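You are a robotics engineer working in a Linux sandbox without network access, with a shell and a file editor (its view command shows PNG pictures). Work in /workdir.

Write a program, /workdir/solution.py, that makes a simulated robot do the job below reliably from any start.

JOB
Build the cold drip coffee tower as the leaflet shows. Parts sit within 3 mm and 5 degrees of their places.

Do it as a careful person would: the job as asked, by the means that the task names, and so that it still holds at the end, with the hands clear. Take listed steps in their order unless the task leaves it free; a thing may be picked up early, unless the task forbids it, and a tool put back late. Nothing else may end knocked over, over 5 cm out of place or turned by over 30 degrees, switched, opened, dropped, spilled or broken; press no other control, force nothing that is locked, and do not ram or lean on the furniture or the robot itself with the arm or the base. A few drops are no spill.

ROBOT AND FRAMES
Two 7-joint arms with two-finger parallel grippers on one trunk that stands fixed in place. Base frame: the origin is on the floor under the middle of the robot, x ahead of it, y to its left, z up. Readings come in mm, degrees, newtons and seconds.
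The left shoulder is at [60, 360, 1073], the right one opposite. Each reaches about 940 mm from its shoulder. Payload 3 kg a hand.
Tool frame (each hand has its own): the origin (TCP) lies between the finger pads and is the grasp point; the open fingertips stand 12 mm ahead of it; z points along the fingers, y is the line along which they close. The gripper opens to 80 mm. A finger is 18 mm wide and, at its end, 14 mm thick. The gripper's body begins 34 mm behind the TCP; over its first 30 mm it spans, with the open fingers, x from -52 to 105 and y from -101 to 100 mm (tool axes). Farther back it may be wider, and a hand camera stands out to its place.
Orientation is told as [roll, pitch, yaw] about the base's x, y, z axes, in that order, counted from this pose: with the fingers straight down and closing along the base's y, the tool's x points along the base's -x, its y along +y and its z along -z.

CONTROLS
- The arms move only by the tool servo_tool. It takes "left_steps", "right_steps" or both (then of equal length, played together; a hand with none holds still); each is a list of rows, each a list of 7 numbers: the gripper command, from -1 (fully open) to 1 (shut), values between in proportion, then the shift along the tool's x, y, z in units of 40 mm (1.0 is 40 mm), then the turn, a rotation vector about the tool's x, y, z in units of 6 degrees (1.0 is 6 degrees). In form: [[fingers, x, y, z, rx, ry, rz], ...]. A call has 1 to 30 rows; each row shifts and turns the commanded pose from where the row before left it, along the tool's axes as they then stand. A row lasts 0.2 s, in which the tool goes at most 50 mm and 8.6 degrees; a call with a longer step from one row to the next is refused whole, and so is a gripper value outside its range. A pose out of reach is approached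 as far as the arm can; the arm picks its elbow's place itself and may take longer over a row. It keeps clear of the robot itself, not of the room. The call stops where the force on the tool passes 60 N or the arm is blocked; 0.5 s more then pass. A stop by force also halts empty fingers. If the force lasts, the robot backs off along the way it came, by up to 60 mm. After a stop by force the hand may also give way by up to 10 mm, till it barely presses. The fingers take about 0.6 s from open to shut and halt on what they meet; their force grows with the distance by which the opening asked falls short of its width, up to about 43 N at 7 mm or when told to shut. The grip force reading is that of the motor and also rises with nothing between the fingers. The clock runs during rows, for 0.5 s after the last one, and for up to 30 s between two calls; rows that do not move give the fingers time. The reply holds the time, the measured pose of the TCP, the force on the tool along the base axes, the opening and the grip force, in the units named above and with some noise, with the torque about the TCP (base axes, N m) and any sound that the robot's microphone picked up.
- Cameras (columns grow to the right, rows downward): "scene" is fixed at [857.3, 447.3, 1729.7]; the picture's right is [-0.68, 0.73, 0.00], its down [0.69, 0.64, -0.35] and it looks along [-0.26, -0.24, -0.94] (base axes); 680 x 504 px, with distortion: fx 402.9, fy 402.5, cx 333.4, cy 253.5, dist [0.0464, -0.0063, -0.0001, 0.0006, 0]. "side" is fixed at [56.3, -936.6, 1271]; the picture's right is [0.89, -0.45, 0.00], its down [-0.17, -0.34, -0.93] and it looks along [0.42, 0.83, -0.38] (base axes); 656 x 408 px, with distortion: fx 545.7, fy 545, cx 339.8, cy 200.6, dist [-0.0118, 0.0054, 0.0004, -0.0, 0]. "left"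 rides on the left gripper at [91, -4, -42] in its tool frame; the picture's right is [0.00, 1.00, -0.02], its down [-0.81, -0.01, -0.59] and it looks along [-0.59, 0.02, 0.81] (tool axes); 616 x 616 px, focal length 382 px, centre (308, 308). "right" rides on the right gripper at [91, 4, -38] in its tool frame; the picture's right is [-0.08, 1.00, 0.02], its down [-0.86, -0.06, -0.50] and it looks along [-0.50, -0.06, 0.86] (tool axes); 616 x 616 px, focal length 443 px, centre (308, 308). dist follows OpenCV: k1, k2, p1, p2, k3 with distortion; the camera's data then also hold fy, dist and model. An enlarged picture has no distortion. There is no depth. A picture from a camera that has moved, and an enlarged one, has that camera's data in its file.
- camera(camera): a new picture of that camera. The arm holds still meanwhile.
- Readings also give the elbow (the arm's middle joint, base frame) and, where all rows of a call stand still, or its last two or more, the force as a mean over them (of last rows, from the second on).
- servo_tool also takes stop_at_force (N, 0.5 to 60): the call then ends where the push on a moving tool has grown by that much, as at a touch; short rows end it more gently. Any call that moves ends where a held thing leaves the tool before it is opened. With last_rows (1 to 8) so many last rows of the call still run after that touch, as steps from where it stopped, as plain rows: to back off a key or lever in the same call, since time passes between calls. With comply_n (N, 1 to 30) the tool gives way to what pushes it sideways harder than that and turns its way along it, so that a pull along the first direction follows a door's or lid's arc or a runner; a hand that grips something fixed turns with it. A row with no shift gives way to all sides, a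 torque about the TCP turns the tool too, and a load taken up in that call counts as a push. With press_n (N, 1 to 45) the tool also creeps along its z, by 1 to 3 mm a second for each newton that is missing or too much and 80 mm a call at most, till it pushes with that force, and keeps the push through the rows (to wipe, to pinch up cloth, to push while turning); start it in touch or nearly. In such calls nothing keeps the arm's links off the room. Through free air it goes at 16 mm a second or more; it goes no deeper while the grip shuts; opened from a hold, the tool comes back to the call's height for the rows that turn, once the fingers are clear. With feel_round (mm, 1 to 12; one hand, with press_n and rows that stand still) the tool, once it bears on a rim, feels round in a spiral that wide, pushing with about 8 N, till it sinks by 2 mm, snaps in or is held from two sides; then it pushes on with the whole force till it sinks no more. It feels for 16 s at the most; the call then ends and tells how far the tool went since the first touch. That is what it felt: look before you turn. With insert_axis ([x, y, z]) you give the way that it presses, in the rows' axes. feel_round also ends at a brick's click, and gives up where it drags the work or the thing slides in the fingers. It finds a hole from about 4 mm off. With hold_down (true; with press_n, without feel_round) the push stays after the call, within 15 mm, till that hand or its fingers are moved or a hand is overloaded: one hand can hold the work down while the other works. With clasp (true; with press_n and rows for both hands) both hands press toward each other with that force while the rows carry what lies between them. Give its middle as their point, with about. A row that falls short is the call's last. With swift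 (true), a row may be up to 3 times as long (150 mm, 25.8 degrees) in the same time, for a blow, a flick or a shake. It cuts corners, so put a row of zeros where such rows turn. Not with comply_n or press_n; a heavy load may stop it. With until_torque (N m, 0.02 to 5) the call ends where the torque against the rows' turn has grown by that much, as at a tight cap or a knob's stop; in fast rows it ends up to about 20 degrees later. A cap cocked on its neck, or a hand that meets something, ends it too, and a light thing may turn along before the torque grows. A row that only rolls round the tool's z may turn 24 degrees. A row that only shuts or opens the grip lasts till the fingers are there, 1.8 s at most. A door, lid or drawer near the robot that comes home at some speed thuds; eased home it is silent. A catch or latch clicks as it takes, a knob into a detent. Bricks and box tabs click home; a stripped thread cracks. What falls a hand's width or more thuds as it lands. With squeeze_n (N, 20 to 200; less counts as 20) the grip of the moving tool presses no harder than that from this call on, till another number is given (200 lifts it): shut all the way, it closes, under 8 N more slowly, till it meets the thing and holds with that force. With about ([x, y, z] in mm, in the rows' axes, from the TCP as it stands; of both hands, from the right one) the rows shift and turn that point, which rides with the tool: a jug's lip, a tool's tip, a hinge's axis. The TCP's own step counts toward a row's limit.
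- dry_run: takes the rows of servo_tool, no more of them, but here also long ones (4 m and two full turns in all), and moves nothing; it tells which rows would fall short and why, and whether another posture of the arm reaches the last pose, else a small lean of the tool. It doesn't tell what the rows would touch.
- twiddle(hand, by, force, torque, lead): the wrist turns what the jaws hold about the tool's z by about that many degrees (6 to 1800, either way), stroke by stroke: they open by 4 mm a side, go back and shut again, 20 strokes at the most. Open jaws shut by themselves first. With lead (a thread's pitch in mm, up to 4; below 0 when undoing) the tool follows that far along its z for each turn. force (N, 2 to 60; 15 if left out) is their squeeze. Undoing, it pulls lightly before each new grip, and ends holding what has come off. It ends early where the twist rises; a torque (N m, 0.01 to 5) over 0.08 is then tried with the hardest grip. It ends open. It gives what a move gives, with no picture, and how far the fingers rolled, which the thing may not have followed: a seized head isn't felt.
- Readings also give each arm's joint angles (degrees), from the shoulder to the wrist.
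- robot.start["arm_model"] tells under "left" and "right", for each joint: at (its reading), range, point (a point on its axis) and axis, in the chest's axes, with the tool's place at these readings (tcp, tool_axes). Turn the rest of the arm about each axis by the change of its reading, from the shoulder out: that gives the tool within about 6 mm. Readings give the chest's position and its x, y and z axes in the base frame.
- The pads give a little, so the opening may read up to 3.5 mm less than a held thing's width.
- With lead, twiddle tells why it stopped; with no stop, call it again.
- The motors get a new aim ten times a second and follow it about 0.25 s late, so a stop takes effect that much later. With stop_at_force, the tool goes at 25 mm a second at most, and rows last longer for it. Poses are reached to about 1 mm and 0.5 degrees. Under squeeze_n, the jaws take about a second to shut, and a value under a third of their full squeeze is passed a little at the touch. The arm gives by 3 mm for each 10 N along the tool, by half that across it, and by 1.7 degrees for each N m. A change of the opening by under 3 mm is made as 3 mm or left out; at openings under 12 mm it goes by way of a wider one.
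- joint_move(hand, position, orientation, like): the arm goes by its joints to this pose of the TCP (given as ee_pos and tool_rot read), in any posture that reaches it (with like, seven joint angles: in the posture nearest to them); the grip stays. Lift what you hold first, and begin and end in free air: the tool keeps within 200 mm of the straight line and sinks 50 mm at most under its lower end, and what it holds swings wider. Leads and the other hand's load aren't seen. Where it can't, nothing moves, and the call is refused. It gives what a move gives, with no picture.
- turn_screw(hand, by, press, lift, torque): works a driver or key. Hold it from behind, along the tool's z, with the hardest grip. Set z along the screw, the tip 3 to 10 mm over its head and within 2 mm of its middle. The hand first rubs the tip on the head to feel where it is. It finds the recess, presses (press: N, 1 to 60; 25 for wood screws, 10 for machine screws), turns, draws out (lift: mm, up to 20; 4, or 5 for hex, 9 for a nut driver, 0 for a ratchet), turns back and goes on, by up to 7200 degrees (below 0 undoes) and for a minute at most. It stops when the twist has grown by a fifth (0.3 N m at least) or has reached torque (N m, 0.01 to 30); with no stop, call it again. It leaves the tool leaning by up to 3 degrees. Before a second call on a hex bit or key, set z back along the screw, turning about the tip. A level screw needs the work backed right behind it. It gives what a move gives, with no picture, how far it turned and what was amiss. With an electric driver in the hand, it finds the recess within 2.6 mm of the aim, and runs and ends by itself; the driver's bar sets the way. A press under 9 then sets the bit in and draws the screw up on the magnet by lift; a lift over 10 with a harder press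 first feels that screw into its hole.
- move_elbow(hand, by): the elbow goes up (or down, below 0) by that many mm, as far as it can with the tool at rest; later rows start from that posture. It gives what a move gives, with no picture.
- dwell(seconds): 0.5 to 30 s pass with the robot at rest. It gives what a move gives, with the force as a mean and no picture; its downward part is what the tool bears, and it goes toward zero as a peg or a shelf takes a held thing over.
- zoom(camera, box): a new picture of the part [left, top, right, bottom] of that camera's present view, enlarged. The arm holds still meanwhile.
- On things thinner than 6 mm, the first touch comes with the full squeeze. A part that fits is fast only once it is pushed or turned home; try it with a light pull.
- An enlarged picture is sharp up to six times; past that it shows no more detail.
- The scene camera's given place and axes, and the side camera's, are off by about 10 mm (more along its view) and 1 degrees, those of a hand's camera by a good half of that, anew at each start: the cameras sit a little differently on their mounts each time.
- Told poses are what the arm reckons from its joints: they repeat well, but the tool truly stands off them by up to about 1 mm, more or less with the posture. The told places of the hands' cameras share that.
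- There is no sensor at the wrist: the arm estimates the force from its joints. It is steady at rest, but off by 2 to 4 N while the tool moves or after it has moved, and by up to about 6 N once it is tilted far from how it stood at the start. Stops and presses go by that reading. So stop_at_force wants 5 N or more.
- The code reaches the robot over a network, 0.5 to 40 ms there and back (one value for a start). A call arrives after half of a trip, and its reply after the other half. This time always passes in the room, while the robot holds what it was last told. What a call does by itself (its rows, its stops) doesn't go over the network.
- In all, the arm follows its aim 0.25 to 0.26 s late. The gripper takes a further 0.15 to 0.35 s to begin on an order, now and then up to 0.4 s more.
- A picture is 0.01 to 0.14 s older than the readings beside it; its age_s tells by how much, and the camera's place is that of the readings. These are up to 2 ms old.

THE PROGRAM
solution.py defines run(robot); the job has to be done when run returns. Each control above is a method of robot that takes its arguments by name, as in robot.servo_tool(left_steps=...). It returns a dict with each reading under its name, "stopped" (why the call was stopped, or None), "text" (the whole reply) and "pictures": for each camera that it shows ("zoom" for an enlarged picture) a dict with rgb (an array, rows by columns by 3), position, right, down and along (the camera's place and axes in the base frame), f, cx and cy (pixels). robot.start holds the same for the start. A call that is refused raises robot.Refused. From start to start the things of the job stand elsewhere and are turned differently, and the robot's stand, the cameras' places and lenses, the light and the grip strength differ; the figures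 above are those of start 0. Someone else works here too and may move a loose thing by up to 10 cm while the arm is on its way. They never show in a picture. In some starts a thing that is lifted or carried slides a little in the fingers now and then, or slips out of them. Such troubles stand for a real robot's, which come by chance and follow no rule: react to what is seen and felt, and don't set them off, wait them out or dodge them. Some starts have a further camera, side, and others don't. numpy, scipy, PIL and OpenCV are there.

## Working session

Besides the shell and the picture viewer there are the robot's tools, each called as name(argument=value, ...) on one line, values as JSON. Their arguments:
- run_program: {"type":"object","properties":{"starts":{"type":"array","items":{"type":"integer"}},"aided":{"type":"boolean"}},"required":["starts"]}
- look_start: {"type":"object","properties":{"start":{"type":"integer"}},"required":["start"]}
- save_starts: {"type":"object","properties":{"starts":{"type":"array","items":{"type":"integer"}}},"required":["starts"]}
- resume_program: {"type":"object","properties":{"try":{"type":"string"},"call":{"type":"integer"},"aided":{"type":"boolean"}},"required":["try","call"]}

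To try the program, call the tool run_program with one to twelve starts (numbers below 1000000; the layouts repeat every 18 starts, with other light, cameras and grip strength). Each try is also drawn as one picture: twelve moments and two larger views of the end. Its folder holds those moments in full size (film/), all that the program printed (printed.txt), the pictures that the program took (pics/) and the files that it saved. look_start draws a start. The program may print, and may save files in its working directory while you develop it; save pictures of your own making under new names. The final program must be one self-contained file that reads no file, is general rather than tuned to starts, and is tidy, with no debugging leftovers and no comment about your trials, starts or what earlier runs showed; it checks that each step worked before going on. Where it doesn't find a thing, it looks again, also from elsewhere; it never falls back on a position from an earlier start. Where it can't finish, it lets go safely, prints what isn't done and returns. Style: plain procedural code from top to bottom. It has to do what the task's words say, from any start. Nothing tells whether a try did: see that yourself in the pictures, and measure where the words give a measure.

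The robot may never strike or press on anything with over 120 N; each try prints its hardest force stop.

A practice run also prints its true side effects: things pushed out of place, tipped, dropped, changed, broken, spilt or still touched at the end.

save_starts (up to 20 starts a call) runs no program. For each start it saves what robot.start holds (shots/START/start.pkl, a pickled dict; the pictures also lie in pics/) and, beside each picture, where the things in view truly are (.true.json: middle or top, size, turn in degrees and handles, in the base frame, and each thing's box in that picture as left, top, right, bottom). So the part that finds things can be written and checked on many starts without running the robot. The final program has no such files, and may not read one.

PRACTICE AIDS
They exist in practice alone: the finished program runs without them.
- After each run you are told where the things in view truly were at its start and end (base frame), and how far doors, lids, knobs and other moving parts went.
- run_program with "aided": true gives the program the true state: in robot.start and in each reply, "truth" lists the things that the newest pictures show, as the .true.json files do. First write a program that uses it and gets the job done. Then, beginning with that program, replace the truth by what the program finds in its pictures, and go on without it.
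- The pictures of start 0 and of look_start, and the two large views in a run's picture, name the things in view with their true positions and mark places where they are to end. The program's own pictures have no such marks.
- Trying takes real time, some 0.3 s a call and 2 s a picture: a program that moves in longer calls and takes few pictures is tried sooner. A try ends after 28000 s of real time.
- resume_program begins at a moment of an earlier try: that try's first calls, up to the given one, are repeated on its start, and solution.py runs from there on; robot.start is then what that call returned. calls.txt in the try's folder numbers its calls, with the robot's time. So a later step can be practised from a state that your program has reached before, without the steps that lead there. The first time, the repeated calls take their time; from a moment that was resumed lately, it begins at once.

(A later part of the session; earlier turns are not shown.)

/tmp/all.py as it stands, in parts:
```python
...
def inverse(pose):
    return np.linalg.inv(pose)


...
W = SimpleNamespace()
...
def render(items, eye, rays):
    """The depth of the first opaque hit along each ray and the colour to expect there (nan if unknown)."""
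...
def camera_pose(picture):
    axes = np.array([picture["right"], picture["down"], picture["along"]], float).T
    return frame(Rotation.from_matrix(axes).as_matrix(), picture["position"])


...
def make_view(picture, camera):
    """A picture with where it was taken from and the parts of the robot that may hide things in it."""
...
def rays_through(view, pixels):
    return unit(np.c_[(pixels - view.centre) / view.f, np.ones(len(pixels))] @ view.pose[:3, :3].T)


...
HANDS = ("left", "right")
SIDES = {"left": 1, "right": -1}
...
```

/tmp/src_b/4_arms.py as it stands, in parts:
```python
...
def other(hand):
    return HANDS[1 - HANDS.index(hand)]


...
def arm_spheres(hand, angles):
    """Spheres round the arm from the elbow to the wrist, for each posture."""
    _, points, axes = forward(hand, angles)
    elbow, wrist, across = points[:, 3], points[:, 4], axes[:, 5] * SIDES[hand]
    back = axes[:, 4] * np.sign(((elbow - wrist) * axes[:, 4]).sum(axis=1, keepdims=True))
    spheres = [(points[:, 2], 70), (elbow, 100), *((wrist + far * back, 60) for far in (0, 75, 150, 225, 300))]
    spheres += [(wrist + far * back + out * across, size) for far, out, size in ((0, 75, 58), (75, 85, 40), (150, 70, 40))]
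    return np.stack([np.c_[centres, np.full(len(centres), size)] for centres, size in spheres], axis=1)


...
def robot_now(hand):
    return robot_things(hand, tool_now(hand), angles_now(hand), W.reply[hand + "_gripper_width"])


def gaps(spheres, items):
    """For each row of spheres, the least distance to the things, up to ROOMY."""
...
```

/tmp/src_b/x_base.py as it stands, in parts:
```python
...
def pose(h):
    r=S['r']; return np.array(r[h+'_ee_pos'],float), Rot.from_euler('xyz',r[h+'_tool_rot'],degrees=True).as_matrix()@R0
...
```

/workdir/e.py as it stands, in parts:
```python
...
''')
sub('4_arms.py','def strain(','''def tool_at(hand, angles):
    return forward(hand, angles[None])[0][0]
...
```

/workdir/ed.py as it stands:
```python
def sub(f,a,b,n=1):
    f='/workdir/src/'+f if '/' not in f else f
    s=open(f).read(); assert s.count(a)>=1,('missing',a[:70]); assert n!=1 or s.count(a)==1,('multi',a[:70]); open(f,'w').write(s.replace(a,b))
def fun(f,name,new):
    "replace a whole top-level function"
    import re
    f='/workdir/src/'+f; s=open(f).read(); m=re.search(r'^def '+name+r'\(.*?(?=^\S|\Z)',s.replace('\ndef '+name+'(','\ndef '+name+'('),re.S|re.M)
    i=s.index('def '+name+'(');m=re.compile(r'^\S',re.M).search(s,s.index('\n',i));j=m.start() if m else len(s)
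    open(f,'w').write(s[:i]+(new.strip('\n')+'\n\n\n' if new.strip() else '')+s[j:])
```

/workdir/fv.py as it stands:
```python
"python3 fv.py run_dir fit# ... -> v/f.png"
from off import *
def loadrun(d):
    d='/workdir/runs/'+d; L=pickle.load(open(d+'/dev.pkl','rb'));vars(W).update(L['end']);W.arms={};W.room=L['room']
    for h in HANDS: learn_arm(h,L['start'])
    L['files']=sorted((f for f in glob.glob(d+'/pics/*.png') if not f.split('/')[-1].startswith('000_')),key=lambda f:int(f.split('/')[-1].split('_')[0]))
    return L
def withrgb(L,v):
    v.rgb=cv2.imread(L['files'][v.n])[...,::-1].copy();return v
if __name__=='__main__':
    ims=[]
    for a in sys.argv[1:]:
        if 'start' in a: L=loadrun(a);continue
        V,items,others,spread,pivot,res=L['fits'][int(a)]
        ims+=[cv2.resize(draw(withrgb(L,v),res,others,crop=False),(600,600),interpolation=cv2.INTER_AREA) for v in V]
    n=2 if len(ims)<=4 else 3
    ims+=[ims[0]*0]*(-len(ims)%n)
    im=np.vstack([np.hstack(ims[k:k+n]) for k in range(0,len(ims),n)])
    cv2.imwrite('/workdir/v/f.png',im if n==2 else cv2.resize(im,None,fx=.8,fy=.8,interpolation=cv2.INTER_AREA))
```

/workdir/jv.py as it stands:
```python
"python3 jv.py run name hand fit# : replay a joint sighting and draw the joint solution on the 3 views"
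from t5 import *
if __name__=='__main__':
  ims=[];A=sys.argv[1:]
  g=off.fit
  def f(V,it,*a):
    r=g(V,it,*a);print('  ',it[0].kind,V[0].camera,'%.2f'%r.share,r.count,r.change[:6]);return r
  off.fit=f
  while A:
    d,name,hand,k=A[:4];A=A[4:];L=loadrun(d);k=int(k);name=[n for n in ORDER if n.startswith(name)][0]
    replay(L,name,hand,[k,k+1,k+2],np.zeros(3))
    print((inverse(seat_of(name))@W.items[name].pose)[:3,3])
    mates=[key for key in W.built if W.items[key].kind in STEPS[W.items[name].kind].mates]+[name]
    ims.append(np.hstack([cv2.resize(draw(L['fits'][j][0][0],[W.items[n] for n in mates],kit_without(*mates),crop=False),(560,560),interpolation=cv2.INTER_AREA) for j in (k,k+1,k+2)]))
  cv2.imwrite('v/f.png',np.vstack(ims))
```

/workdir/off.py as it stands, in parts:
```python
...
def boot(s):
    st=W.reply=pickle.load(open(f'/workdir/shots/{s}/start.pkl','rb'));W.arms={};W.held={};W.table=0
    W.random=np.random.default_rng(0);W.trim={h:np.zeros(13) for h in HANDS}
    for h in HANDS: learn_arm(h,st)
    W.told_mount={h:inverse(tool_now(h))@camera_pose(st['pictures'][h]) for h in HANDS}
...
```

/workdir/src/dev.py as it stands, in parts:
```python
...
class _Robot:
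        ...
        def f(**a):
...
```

```bash
cd /workdir && awk '/^PLACE carafe/{n++} n==1' runs/014_start3/dev.txt | grep -v swing | cut -c1-130 | sed -n 1,32p;  grep "fit#.* base " runs/014_start3/dev.txt | sed -n 11,28p | cut -c1-100; export OMP_NUM_THREADS=1; python3 jv.py 015_start6 car left 85 015_start8 car right 278 | tail -1
```

```text
PLACE carafe r[3,0,84 t90 ^ w49]3.1 t 244.3 state 6 call 152
   fit#92 carafe ['r45'] sh 0.64 n 108 [ 1.2 -0.3 -0.2  0.  -1.1  0.1]
   fit#93 base ['r45'] sh 0.86 n 103 [ 0.8 -1.1  0.8 -0.  -0.  -0.1]
   fit#94 base ['l46'] sh 0.24 n 225 [ 2.3 -0.4 -0.2 -0.  -0.  -0.2]
   fit#95 base ['s47'] sh 0.53 n 227 [ 2.1 -0.4 -0.6 -0.   0.   0. ]
   fit#96 carafe ['r45'] sh 0.67 n 105 [ 1.7 -0.3 -0.9  0.  -0.4 -0. ]
   fit#97 carafe ['l46'] sh 0.64 n 85 [ 0.5  0.1 -0.  -0.   0.5 -0.7]
   fit#98 carafe ['s47'] sh 0.75 n 91 [-0.3 -0.5 -0.4  0.  -0.4 -0.1]
   joint [-2.3 79.7 37.3] -> [-4.2 80.9 37.6] lean 0.6
   glide r 252.4 line_up [ 80.7  -3.5 -29. ] left [-0.7 -1.7 -0.6] 0.2 dF [ 0.2 -0.5 -2.8] w 52.0 
   fit#99 carafe ['r48'] sh 0.65 n 123 [ 0.5 -0.2 -0.4  0.  -0.9  0. ]
   fit#100 base ['r48'] sh 1.00 n 3 [-0.   0.1 -0.   0.   0.   0. ]
   fit#101 base ['l49'] sh 0.16 n 232 [ 0.  -1.6 -0.9  0.   0.   1.4]
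   fit#102 base ['s50'] sh 0.56 n 128 [ 1.2  0.5 -0.6 -0.   0.   0.1]
   fit#103 carafe ['r48'] sh 0.64 n 121 [ 0.9 -0.4 -0.9  0.  -0.3 -0. ]
   fit#104 carafe ['l49'] sh 0.68 n 134 [-0.1 -0.3 -0.   0.   0.2 -0.6]
   fit#105 carafe ['s50'] sh 0.74 n 51 [-0.3 -0.7 -0.2  0.  -0.2 -0. ]
   joint [ 1.6 -0.6  9.1] -> [ 0.6 -0.8  9.9] lean 0.6
   glide r 262.2 enter [  0.   0. -12.] left [-0.7 -0.1 -4.2] 0.1 dF [0.1 1.3 4.7] w 52.0 HIT
   glide r 263.9 insert [ 0.   0.  -8.5] left [ 0.3  0.2 -8.5] 0.0 dF [-0.4 -0.3  0.7] w 52.0 HIT
   fit#106 carafe ['r51'] sh 0.64 n 122 [ 0.4 -0.2 -0.2  0.  -0.5  0. ]
   fit#107 base ['r51'] sh 1.00 n 10 [-0.  -0.7  0.4 -0.  -0.  -0. ]
   fit#108 base ['l52'] sh 0.13 n 211 [-0.   0.1 -0.2  0.   0.   0.1]
   fit#109 base ['s53'] sh 0.88 n 119 [-5.7  0.5  1.2 -0.   0.   0. ]
   fit#110 carafe ['r51'] sh 0.64 n 121 [ 0.7 -0.3 -0.6  0.  -0.2 -0. ]
   fit#111 carafe ['l52'] sh 0.66 n 137 [-0.4 -0.4 -0.   0.  -0.3 -0.3]
   fit#112 carafe ['s53'] sh 0.77 n 50 [-0.2 -0.8  0.   0.  -0.2 -0. ]
   joint [-0.4 -0.8  0.5] -> [ 5.2 -0.2 -0.5] lean 0.6
  before release carafe off [ 5.6 -0.5 -0.5] ang 0.6 ('TRUE err', array([ 1.5, -0.5,  0.6]), 'tilt', 1, 'foot 23.3')
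   glide r 269.1 let_go [-79.7   6.7  10. ] left [-0.  -0.4  0.1] 0.0 dF [ 0.1 -2.  -1.7] w 55.1 
   fit#113 carafe ['r54'] sh 0.71 n 465 [ 0.7  0.9 -0.4 -0.4 -0.3  0. ]
   fit#114 base ['r54'] sh 0.65 n 126 [ 6.5  1.8  1.9 -0.  -0.  -0.1]
   fit#27 base ['r23'] sh 1.00 n 108 [-0.   0.3  0.6 -0.  -0.  -0.1]
   fit#28 base ['l24'] sh 0.38 n 310 [ 0.2 -0.6 -0.5  0.  -0.  -0.1]
   fit#29 base ['s25'] sh 0.93 n 228 [ 0.3 -0.6 -0.7  0.   0.   0.1]
   fit#34 base ['r26'] sh 1.00 n 78 [-0.   0.7  0.6 -0.  -0.  -0.1]
   fit#35 base ['l27'] sh 0.53 n 308 [ 1.1  0.  -0.4 -0.  -0.  -0.2]
   fit#36 base ['s28'] sh 0.92 n 242 [ 0.1 -0.8 -1.5  0.   0.   0. ]
   fit#47 base ['l31'] sh 1.00 n 8 [ 0.  -0.6 -0.3 -0.  -0.   0.1]
   fit#48 base ['r32'] sh 0.75 n 269 [ 3.  -1.6 -1.3  0.  -0.   0. ]
   fit#49 base ['s33'] sh 0.84 n 189 [ 0.5 -0.6 -0.4  0.   0.  -0. ]
   fit#58 base ['l34'] sh 0.99 n 134 [ 0.  -0.5 -0.6 -0.  -0.  -0. ]
   fit#59 base ['r35'] sh 0.56 n 231 [ 1.8 -0.4 -0.7  0.  -0.  -0.3]
   fit#60 base ['s36'] sh 0.89 n 139 [ 0.3 -1.2 -1.6  0.  -0.  -0.2]
   fit#69 base ['l37'] sh 0.74 n 109 [ 0.  -0.2 -0.3 -0.  -0.   0.1]
   fit#70 base ['r38'] sh 0.47 n 195 [ 2.5 -1.1 -1.   0.  -0.  -0.2]
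   fit#71 base ['s39'] sh 0.94 n 143 [-0.  -1.  -1.7  0.  -0.  -0. ]
   fit#76 base ['l40'] sh 0.85 n 131 [ 0.  -0.3 -0.4 -0.  -0.   0.1]
   fit#77 base ['r41'] sh 0.49 n 200 [ 2.4 -0.8 -0.6  0.  -0.  -0.2]
   fit#78 base ['s42'] sh 0.74 n 264 [ 0.2 -0.9 -1.5  0.   0.   0. ]
[-0.68 -2.17  7.78]
```

View /workdir/v/f.png

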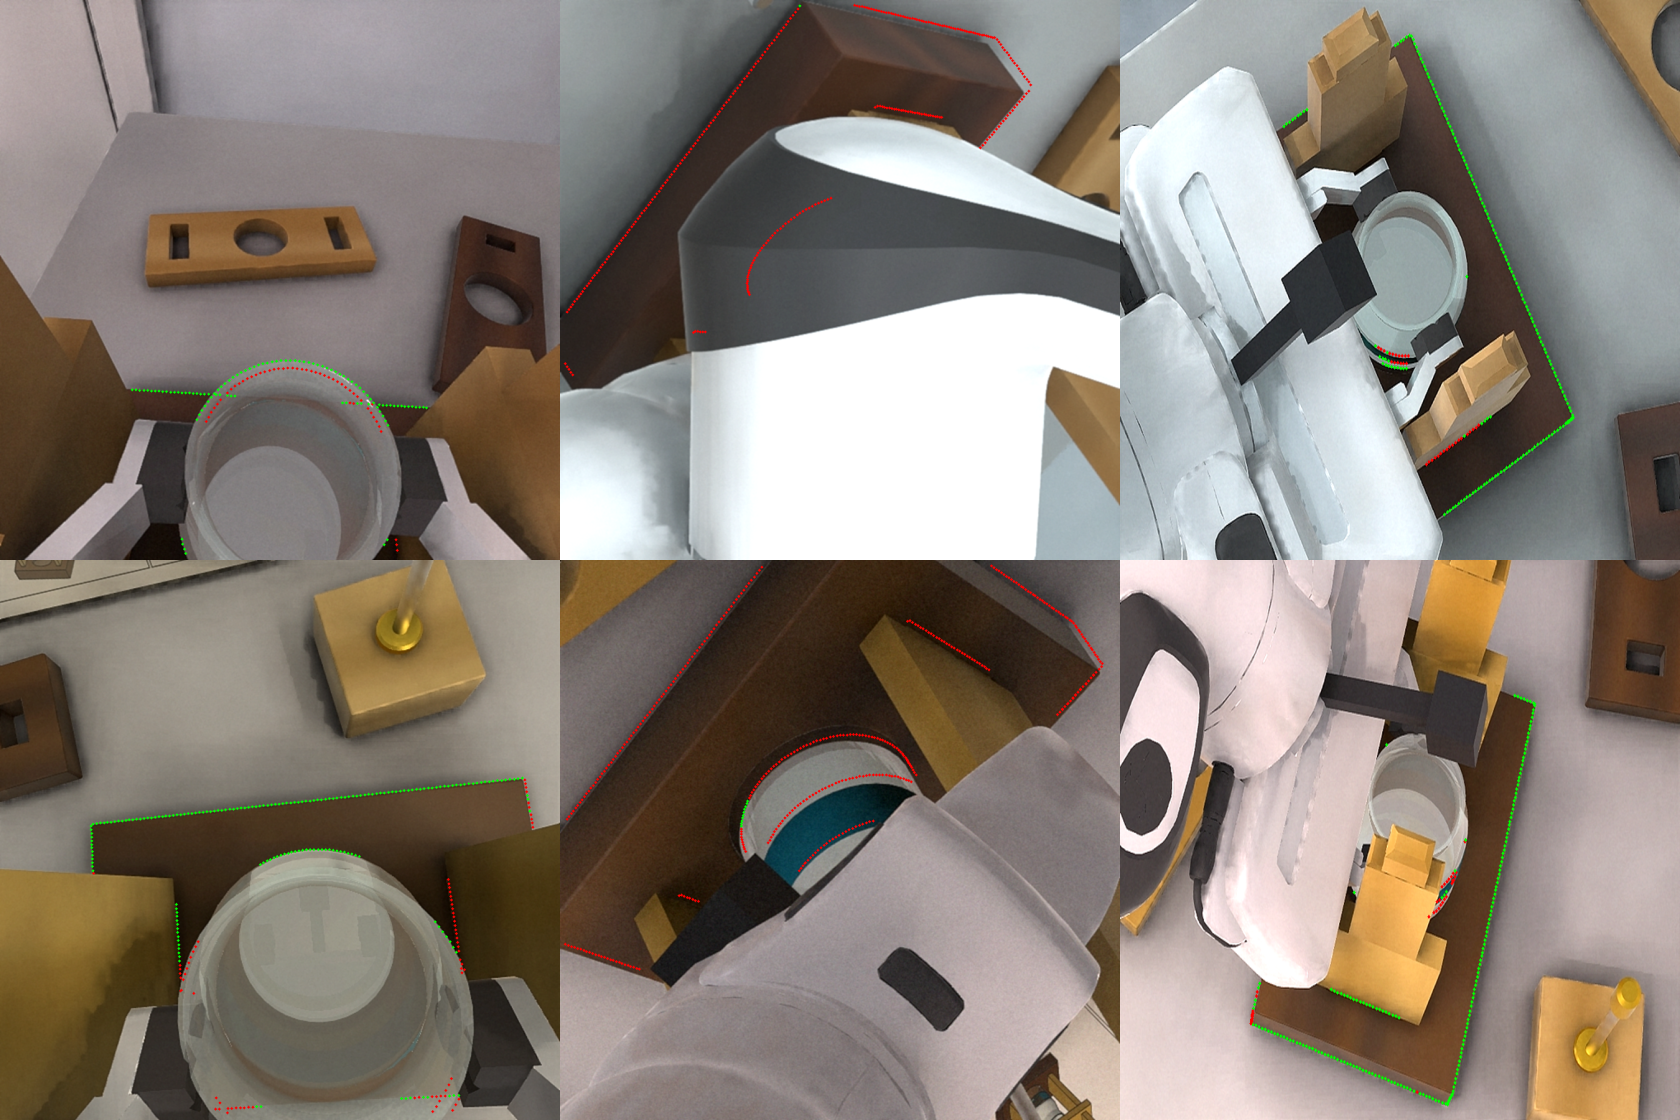

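```bash
cd /workdir && export OMP_NUM_THREADS=1; grep -B12 -A3 "leant" runs/015_start7/dev.txt | cut -c1-170 | head -30; cat > t2.py <<'E'
from fv import *
def over(v,size=620):
    r,c=np.mgrid[0:v.rgb.shape[0],0:v.rgb.shape[1]]
    d,_=render(v.blinds+W.fixtures[:1],v.pose[:3,3],rays_through(v,np.c_[c.ravel(),r.ravel()].astype(float)))
    d=np.minimum(d.reshape(r.shape),3000); e=(ndimage.maximum_filter(d,2)-ndimage.minimum_filter(d,2))>40
    im=np.clip(v.rgb[...,::-1]*(130/np.median(v.rgb)),0,255).astype(np.uint8); im[e]=(0,0,255)
    return cv2.resize(im,(size,size))
if __name__=='__main__':
    ims=[]
    for d,ns in (('015_start6',[51,52]),('015_start7',[12]),('015_start0',[41]),('015_start9',[79]),('015_start6',[49])):
        L=loadrun(d)
        ims+=[over(withrgb(L,L['views'][n]),520) for n in ns]
    cv2.imwrite('v/f.png',np.vstack([np.hstack(ims[:3]),np.hstack(ims[3:])]))
E
python3 t2.py
```

```text
   fit#378 dark shelf ['r154'] sh 0.74 n 340 [ 0.6 -0.2  0.1 -0.  -0.  -0.1]
   fit#379 dark shelf ['l155'] sh 0.50 n 538 [-1.8 -1.2  0.2 -0.  -0.   0.1]
   fit#380 dark shelf ['s156'] sh 0.86 n 276 [-0.9 -1.  -0.5  0.   0.   0.1]
   fit#381 water tank ['r154'] sh 0.75 n 567 [-0.1  0.  -0.8  0.6 -0.1  0. ]
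   fit#382 water tank ['l155'] sh 0.42 n 550 [ 2.  -1.6 -0.4  0.3  0.5  0. ]
   fit#383 water tank ['s156'] sh 0.91 n 400 [ 0.3 -0.1  0.3 -0.3 -0.6 -0. ]
   joint [0.4 0.2 0.9] -> [0.4 0.1 0.1] lean 0.3
  after release water tank off [0.4 0.3 0.1] ang 0.3 ('TRUE err', array([ 0.6, -0.1, -0.7]), 'tilt', 0, 'foot 219.8')
PICK drip valve r[0,0,129 t15 ^ w12]6.3 t 621.3 state 17 call 470
   swing r 626.8 [ 792.  -63. 1048.] [  15.   39.    7.   71.   10.   56. -120.] dq 2 w 21.0 
   swing r 628.7 [847. -79. 950.] [  17.   56.    6.   53.   -8.   55. -172.] dq 2 w 21.0 
   fit#384 drip valve ['r157'] sh 0.77 n 254 [-0.3  0.3 -0.3 -0.3  0.5  0. ]
   ! servo_tool 631.9 the right forearm leant on something, up to 70 N hardest press of base, trunk or arm so far: 69 N stops so far: 1 stopped in row 8 (right hand): the
   glide r 631.9 pick [  7.2   1.8 -53.8] left [ -1.8  -2.8 -48.9] 2.3 dF [ 0.5 -0.8 -1.1] w 21.0 HIT
   ! servo_tool 632.9 the right forearm leant on something, up to 18 N hardest press of base, trunk or arm so far: 69 N stops so far: 1
   glide r 632.9 pick [-9.  -4.6  4.9] left [ 0.4 -0.   3. ] 0.3 dF [0.  0.9 0. ] w 21.0 
Setback: the drip valve is not where it was
   ! joint_move 634.6 hardest press of base, trunk or arm so far: 69 N stops so far: 1
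```

View /workdir/v/f.png

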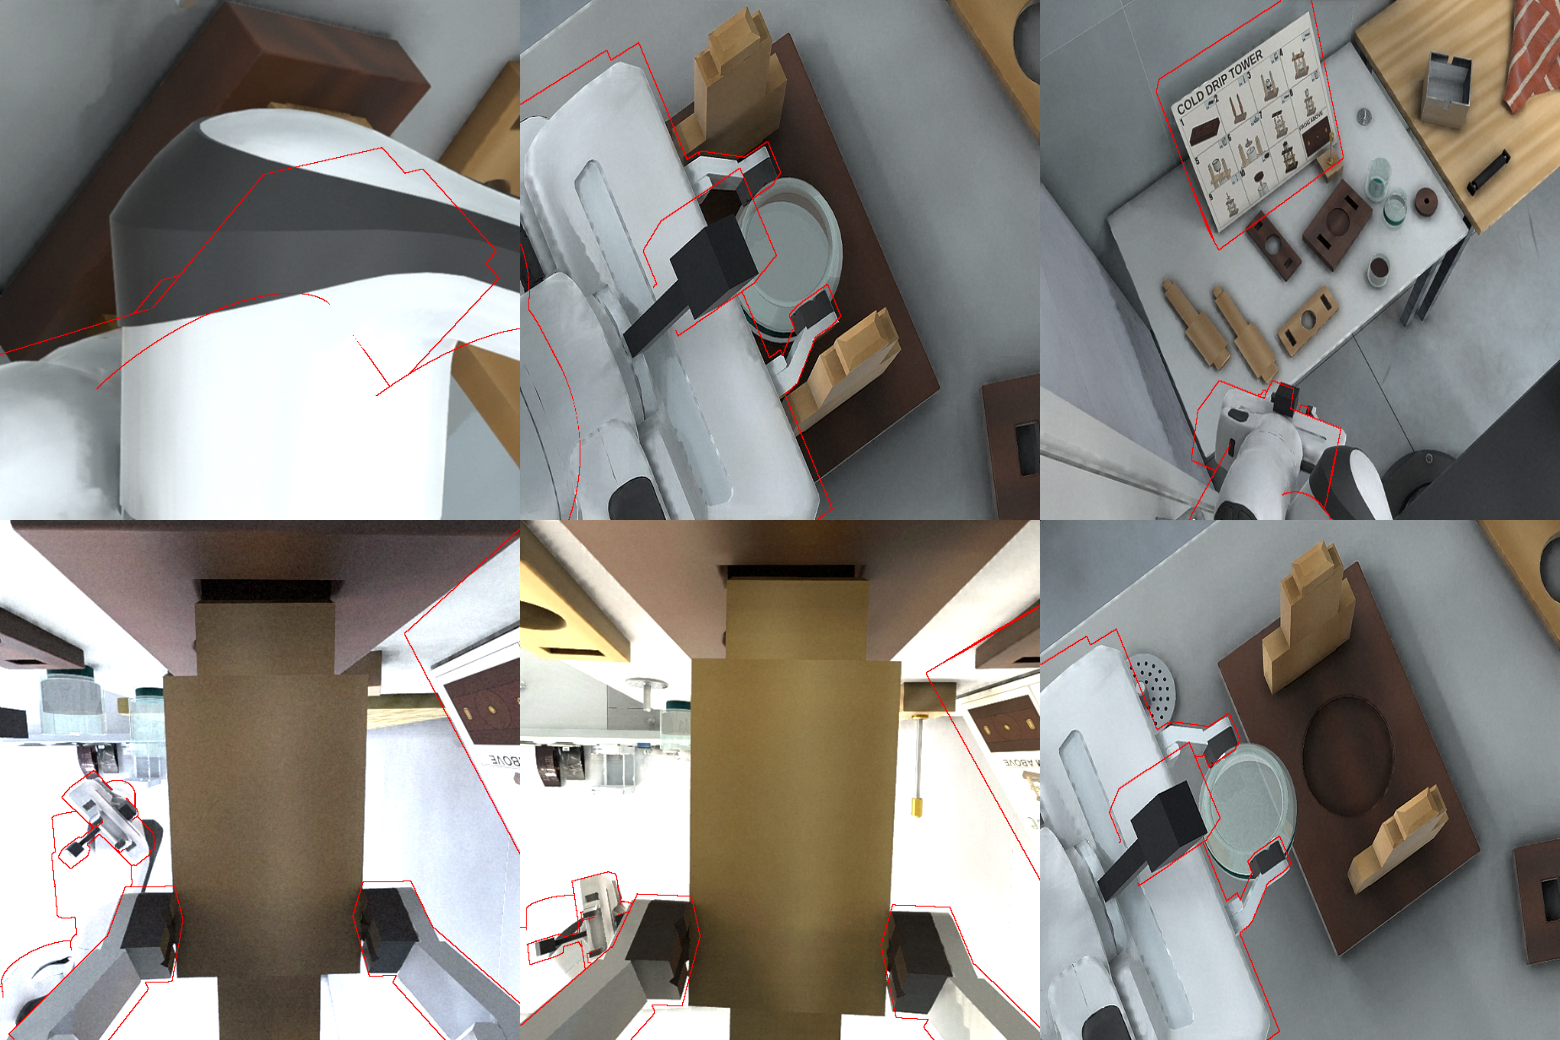

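```bash
cd /workdir && export OMP_NUM_THREADS=1; python3 - <<'E'
from ed import *
sub('4_arms.py','axes[:, 5] * SIDES[hand]','axes[:, 5] * -SIDES[hand]')
E
python3 - <<'E'
from t2 import *
ims=[]
for d,ns in (('015_start6',[51]),('015_start7',[12,155]),('015_start0',[43,17]),('015_start9',[72])):
    L=loadrun(d)
    for n in ns:
        v=withrgb(L,L['views'][n]);W.reply=v.reply;v.blinds=robot_now(other(v.camera)) if v.camera in HANDS else robot_now('left')+robot_now('right')
        ims.append(over(v,400))
for s in (0,3):
    boot(s);W.scene=camera_pose(W.reply['pictures']['side' if 'side' in W.reply['pictures'] else 'scene']);W.fixtures=[]
    v=make_view(W.reply['pictures']['side' if 'side' in W.reply['pictures'] else 'scene'],'scene');ims.append(over(v,400))
cv2.imwrite('v/f.png',np.vstack([np.hstack(ims[:4]),np.hstack(ims[4:])]))
L=loadrun('015_start7');n,name,move,st=L['states'][17];vars(W).update(st)
for p in L['path']:
    if 628<p[1]<632.5: print(p[1],{k:gaps(arm_spheres('right',p[2][1][None]),[it])[0].round() for k,it in W.items.items() if gaps(arm_spheres('right',p[2][1][None]),[it])[0]<40})
E
```

```text
628.7 {'water tank': 7.0}
629.8 {'water tank': 6.0}
631.9 {'water tank': -4.0}
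```

View /workdir/v/f.png

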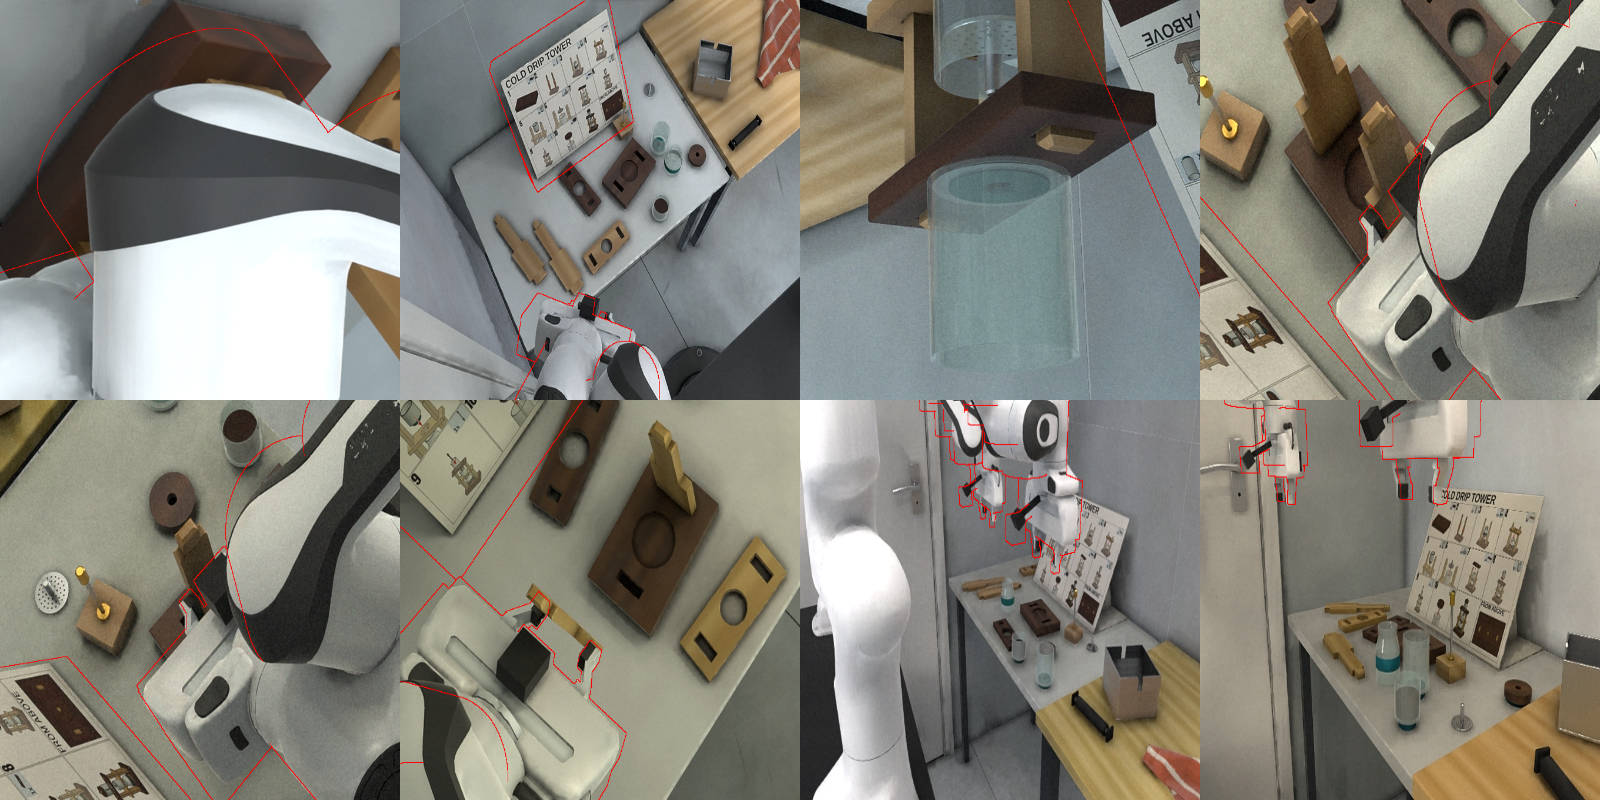

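```bash
cd /workdir && grep -v "fit#" runs/015_start4/dev.txt | grep -B7 -A8 "thud" | cut -c1-170; grep "grip" runs/015_start4/dev.txt; echo; grep -v "fit#" runs/015_start9/dev.txt | grep -B7 -A4 "left the tool" | cut -c1-250; echo; tail -75 runs/015_start9/dev.txt | grep -v "^   swing" | cut -c1-150 | tail -32; ls runs/015_start9/film
```

```text
   glide l 580.0 enter [ 0.2 -0.1  4.2] left [ 0.1 -0.1  0.9] 0.5 dF [ 0.   0.1 -2.4] w 65.8 
   glide l 580.9 place [0.  0.  4.2] left [ 0.4  0.2 -0.4] 0.1 dF [ 0.3  0.  -0.2] w 65.8 
   glide l 585.1 place [-6.4 65.8 57.3] left [0.2 0.3 0.5] 0.2 dF [-0.2  0.7  0.8] w 65.8 
Setback: the first upright does not go into its seat
   swing l 587.0 [ 559.  232. 1241.] [  2. -17.   2. 118.  35.  69. -74.] dq 0 w 65.8 
   swing l 589.0 [ 379.  338. 1316.] [  5. -57.  -3. 138.   4.  71. -32.] dq 0 w 65.6 
PLACE first upright l[12,2,118 t62 v w66]0.8 t 589.0 state 4 call 623
   ! joint_move 591.9 heard: thud stopped (left hand): the held thing left the tool; the commanded pose is now the measured one
Setback: the arm was stopped on its way
   swing l 593.8 [ 378.  338. 1316.] [  5. -57.  -3. 138.   4.  71. -32.] dq 0 w 0.0 
Setback: the first upright slipped out of the fingers
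Not done: the first upright slipped out of the fingers
   grip first upright 66.1 66.0 61.8 True

SURVEY table 739.4 wide 0.853 tall 0.953 {'base': [670.0, 74.0], 'first up': [702.0, 343.0], 'second u': [658.0, 251.0], 'pale she': [557.0, 57.0], 'dark she': [807.0, 71.0], 'valve ho': [816.0, -115.0], 'tank lid': [747.0, -87.0], 'grounds ': [560.0
PICK first upright l[9,0,91 t75 ^ w51]1.2 t 88.7 state 0 call 44
   swing l 94.8 [ 568.  320. 1012.] [   1.   -3.   -1.  132.   24.   52. -123.] dq 1 w 59.0 
   swing l 96.7 [648. 250. 833.] [   6.   35.    4.  104.    2.   56. -165.] dq 0 w 59.0 
   glide l 100.7 pick [ -6.6  -0.5 -52.8] left [-0.2  0.7  0.1] 0.3 dF [-1.5 -0.2  0.8] w 59.0 
   glide l 104.0 pick [ -2.1   0.6 -25.4] left [-0.2 -0.6 -1.2] 0.2 dF [0.6 0.9 0. ] w 59.0 
   grip first upright 51.2 50.6 41.5 True
   ! servo_tool 108.0 stopped in row 10 (left hand): the held thing left the tool; the commanded pose is now the measured one
   glide l 108.0 pick [ 0.  0. 50.] left [ 0.5  0.1 12.9] 0.1 dF [-1.8 -0.8 -1.8] w 40.5 HIT
PLACE first upright l[9,0,91 t75 ^ w51]0.8 t 108.0 state 1 call 54
   swing l 110.5 [626. 188. 858.] [  5.  32.   5. 106.  29.  61. -96.] dq 1 w 0.0 
Setback: the first upright slipped out of the fingers
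--
   swing r 483.5 [ 601. -397. 1042.] [-14.  10.  -7. 117.  56.  83.  13.] dq 3 w 48.0 
   swing r 485.4 [ 766. -279.  873.] [-10.  51.   5.  80.  59.  73.  53.] dq 0 w 48.0 
   glide r 489.0 pick [ -0.3  24.7 -38.7] left [-0.3 -0.5 -0.6] 0.3 dF [ 0.7 -1.9  0.7] w 48.0 
   glide r 493.0 pick [ -1.1   6.7 -22.6] left [-0.8 -0.2 -0.2] 0.3 dF [-0.3  0.1 -0.8] w 48.0 
   grip carafe 40.1 40.7 41.4 True
   glide r 497.9 pick [ 0.  0. 50.] left [0.8 0.1 2.8] 0.3 dF [ 2.  1. -6.] w 40.7 
PLACE carafe r[5,0,73 t60 ^ w40]5.2 t 497.9 state 8 call 474
   ! joint_move 499.8 heard: thud stopped (right hand): the held thing left the tool; the commanded pose is now the measured one
Setback: the arm was stopped on its way
   swing r 501.5 [ 561. -337. 1076.] [-12.   3.  -4. 121.  52.  86.  15.] dq 1 w 0.0 
Setback: the carafe slipped out of the fingers
   swing r 503.4 [ 379. -386. 1109.] [-18. -30. -19. 154.  53.  91. -26.] dq 1 w 0.0 

   fit#529 carafe ['r167'] sh 0.40 n 99 [-0.8  0.2  0.1 -0.  -0.   0. ]
   fit#530 carafe ['r167'] sh 0.40 n 99 [-0.8  0.2  0.  -0.  -0.   0. ]
   fit#531 carafe ['r167'] sh 0.42 n 98 [ 0.  0.  0.  0. -0.  0.]
   fit#532 carafe ['r167'] sh 0.40 n 99 [-0.8  0.2  0.   0.  -0.   0. ]
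   fit#533 carafe ['r167'] sh 0.40 n 100 [ 0.  0.  0.  0. -0.  0.]
   glide r 493.0 pick [ -1.1   6.7 -22.6] left [-0.8 -0.2 -0.2] 0.3 dF [-0.3  0.1 -0.8] w 48.0 
   grip carafe 40.1 40.7 41.4 True
   glide r 497.9 pick [ 0.  0. 50.] left [0.8 0.1 2.8] 0.3 dF [ 2.  1. -6.] w 40.7 
PLACE carafe r[5,0,73 t60 ^ w40]5.2 t 497.9 state 8 call 474
   ! joint_move 499.8 heard: thud stopped (right hand): the held thing left the tool; the commanded pose is now the measured one
Setback: the arm was stopped on its way
Setback: the carafe slipped out of the fingers
   fit#534 base ['l168', 'r169', 's170'] sh 0.44 n 821 [0.9 0.6 0.  0.  0.  0. ]
   fit#535 base ['l168', 'r169', 's170'] sh 0.44 n 821 [0.9 0.6 0.  0.  0.  0. ]
   fit#536 base ['l168', 'r169', 's170'] sh 0.44 n 820 [ 0. -0.  0.  0.  0.  0.]
   fit#537 base ['l168', 'r169', 's170'] sh 0.44 n 821 [0.9 0.6 0.  0.  0.  0. ]
   fit#538 base ['l168', 'r169', 's170'] sh 0.45 n 821 [-0.  0.  0.  0.  0. -0.]
   fit#539 carafe ['s171', 'r172'] sh 0.04 n 120 [ 1.9  0.6 -0.  -0.2  0.7 -0.1]
   fit#540 carafe ['s171', 'r172'] sh 0.09 n 126 [3.3 1.5 1.6 3.1 6.2 2.3]
   fit#541 carafe ['s171', 'r172'] sh 0.08 n 126 [-0.1  0.1  0.2  0.   0.1  0. ]
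   fit#542 carafe ['s171', 'r172'] sh 0.12 n 239 [  0.6  33.3 -25.8  13.2   3.2   4.3]
   fit#543 carafe ['s171', 'r172'] sh 0.13 n 260 [-2.8 -0.5 -0.1  0.3  0.5  0.4]
   fit#544 carafe ['r172', 'r173'] sh 0.69 n 169 [ 0.1 -0.4 -0.3 -0.2  0.6  0.8]
PICK carafe r[8,0,72 t90 ^ w40]3.3 t 518.4 state 9 call 488
   fit#545 carafe ['r174'] sh 0.64 n 390 [-0.4 -0.  -0.2 -0.   0.   0.2]
   glide r 526.4 pick [ -4.   13.  -49.5] left [-0.2  0.2  0. ] 0.2 dF [-0.9 -0.8 -1.6] w 48.4 
   fit#546 carafe ['r175'] sh 0.73 n 264 [ 0.1 -0.1  0.  -0.   0.   0.2]
   glide r 529.7 pick [ -1.4   3.8 -24.9] left [-0.3 -0.2 -0.1] 0.4 dF [-0.2  0.1  1.1] w 48.4 
   grip carafe 40.1 47.7 0.1 False
   glide r 537.3 pick [ 0.  0. 50.] left [-0.5  0.5  0.5] 0.0 dF [ 0.5  0.  -1.8] w 47.7 
Setback: the fingers missed the carafe
Not done: the fingers missed the carafe
00_0s.png
01_24s.png
02_40s.png
03_93s.png
04_126s.png
05_160s.png
06_189s.png
07_236s.png
08_298s.png
09_373s.png
10_437s.png
11_541s.png
```

```bash
cd /workdir && export OMP_NUM_THREADS=1; python3 fv.py 015_start9 544 545 546; python3 - <<'E'
from fv import *
L=loadrun('015_start9')
for p in L['path'][-9:]: print(p[0],p[1],p[3],p[4][1])
print([ (t['name'],t['centre'],t.get('tilt')) for t in L['truth'] if 'car' in t['name']])
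for n,name,move,st in L['states'][-1:]: print(st['items'][name].pose)
L=loadrun('015_start4')
for k,f in enumerate(L['fits']):
    if f[1][0].kind=='upright' and f[0][0].camera=='right' and k%4==0: print(k,f[0][0].reply['clock'] if hasattr(f[0][0],'reply') else '',(inverse(f[5][0].pose)@f[4])[:3,3],end=';')
E
```

```text
joint_move 522.5 [56.1, 48.4] [-0.2, 0.2, 3.1]
dwell 523.6 [56.1, 48.4] [0.1, 0.1, 3.0]
servo_tool 526.4 [56.1, 48.4] [-0.8, -0.7, 1.4]
servo_tool 529.7 [56.1, 48.4] [-1.0, -0.6, 2.5]
servo_tool 532.2 [56.1, 0.0] [-1.0, -0.5, 2.6]
servo_tool 534.1 [56.1, 47.7] [-1.0, -0.5, 2.6]
servo_tool 537.3 [56.1, 47.7] [-0.5, -0.5, 0.8]
joint_move 539.2 [56.1, 47.7] [0.2, -0.3, 2.2]
joint_move 541.0 [56.1, 47.7] [0.5, -0.2, 2.6]
[('glass carafe', [775.0, -218.0, 765.0], 90)]
[[  -0.01    0.3    -0.95  796.1 ]
 [  -0.     -0.95   -0.3  -211.14]
 [  -1.     -0.      0.01  764.42]
 [   0.      0.      0.      1.  ]]
48  [ 10.56  -0.64 104.78];92  [ 10.42  -0.57 104.99];136  [ 10.3   -0.57 105.31];180  [ 10.25  -0.47 105.39];224  [ 10.02  -0.23 105.05];280  [ 14.36  -0.62 112.4 ];324  [ 13.78   0.34 112.96];368  [ 13.71   0.31 113.54];412  [ 13.71   0.51 114.31];456  [ 13.37   1.13 114.71];516  [ 14.07   0.29 116.91];560  [ 13.89   0.05 118.09];604  [ 13.4    0.8  118.09];648  [ 13.26   0.42 117.25];692  [ 13.46   0.53 117.51];
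```

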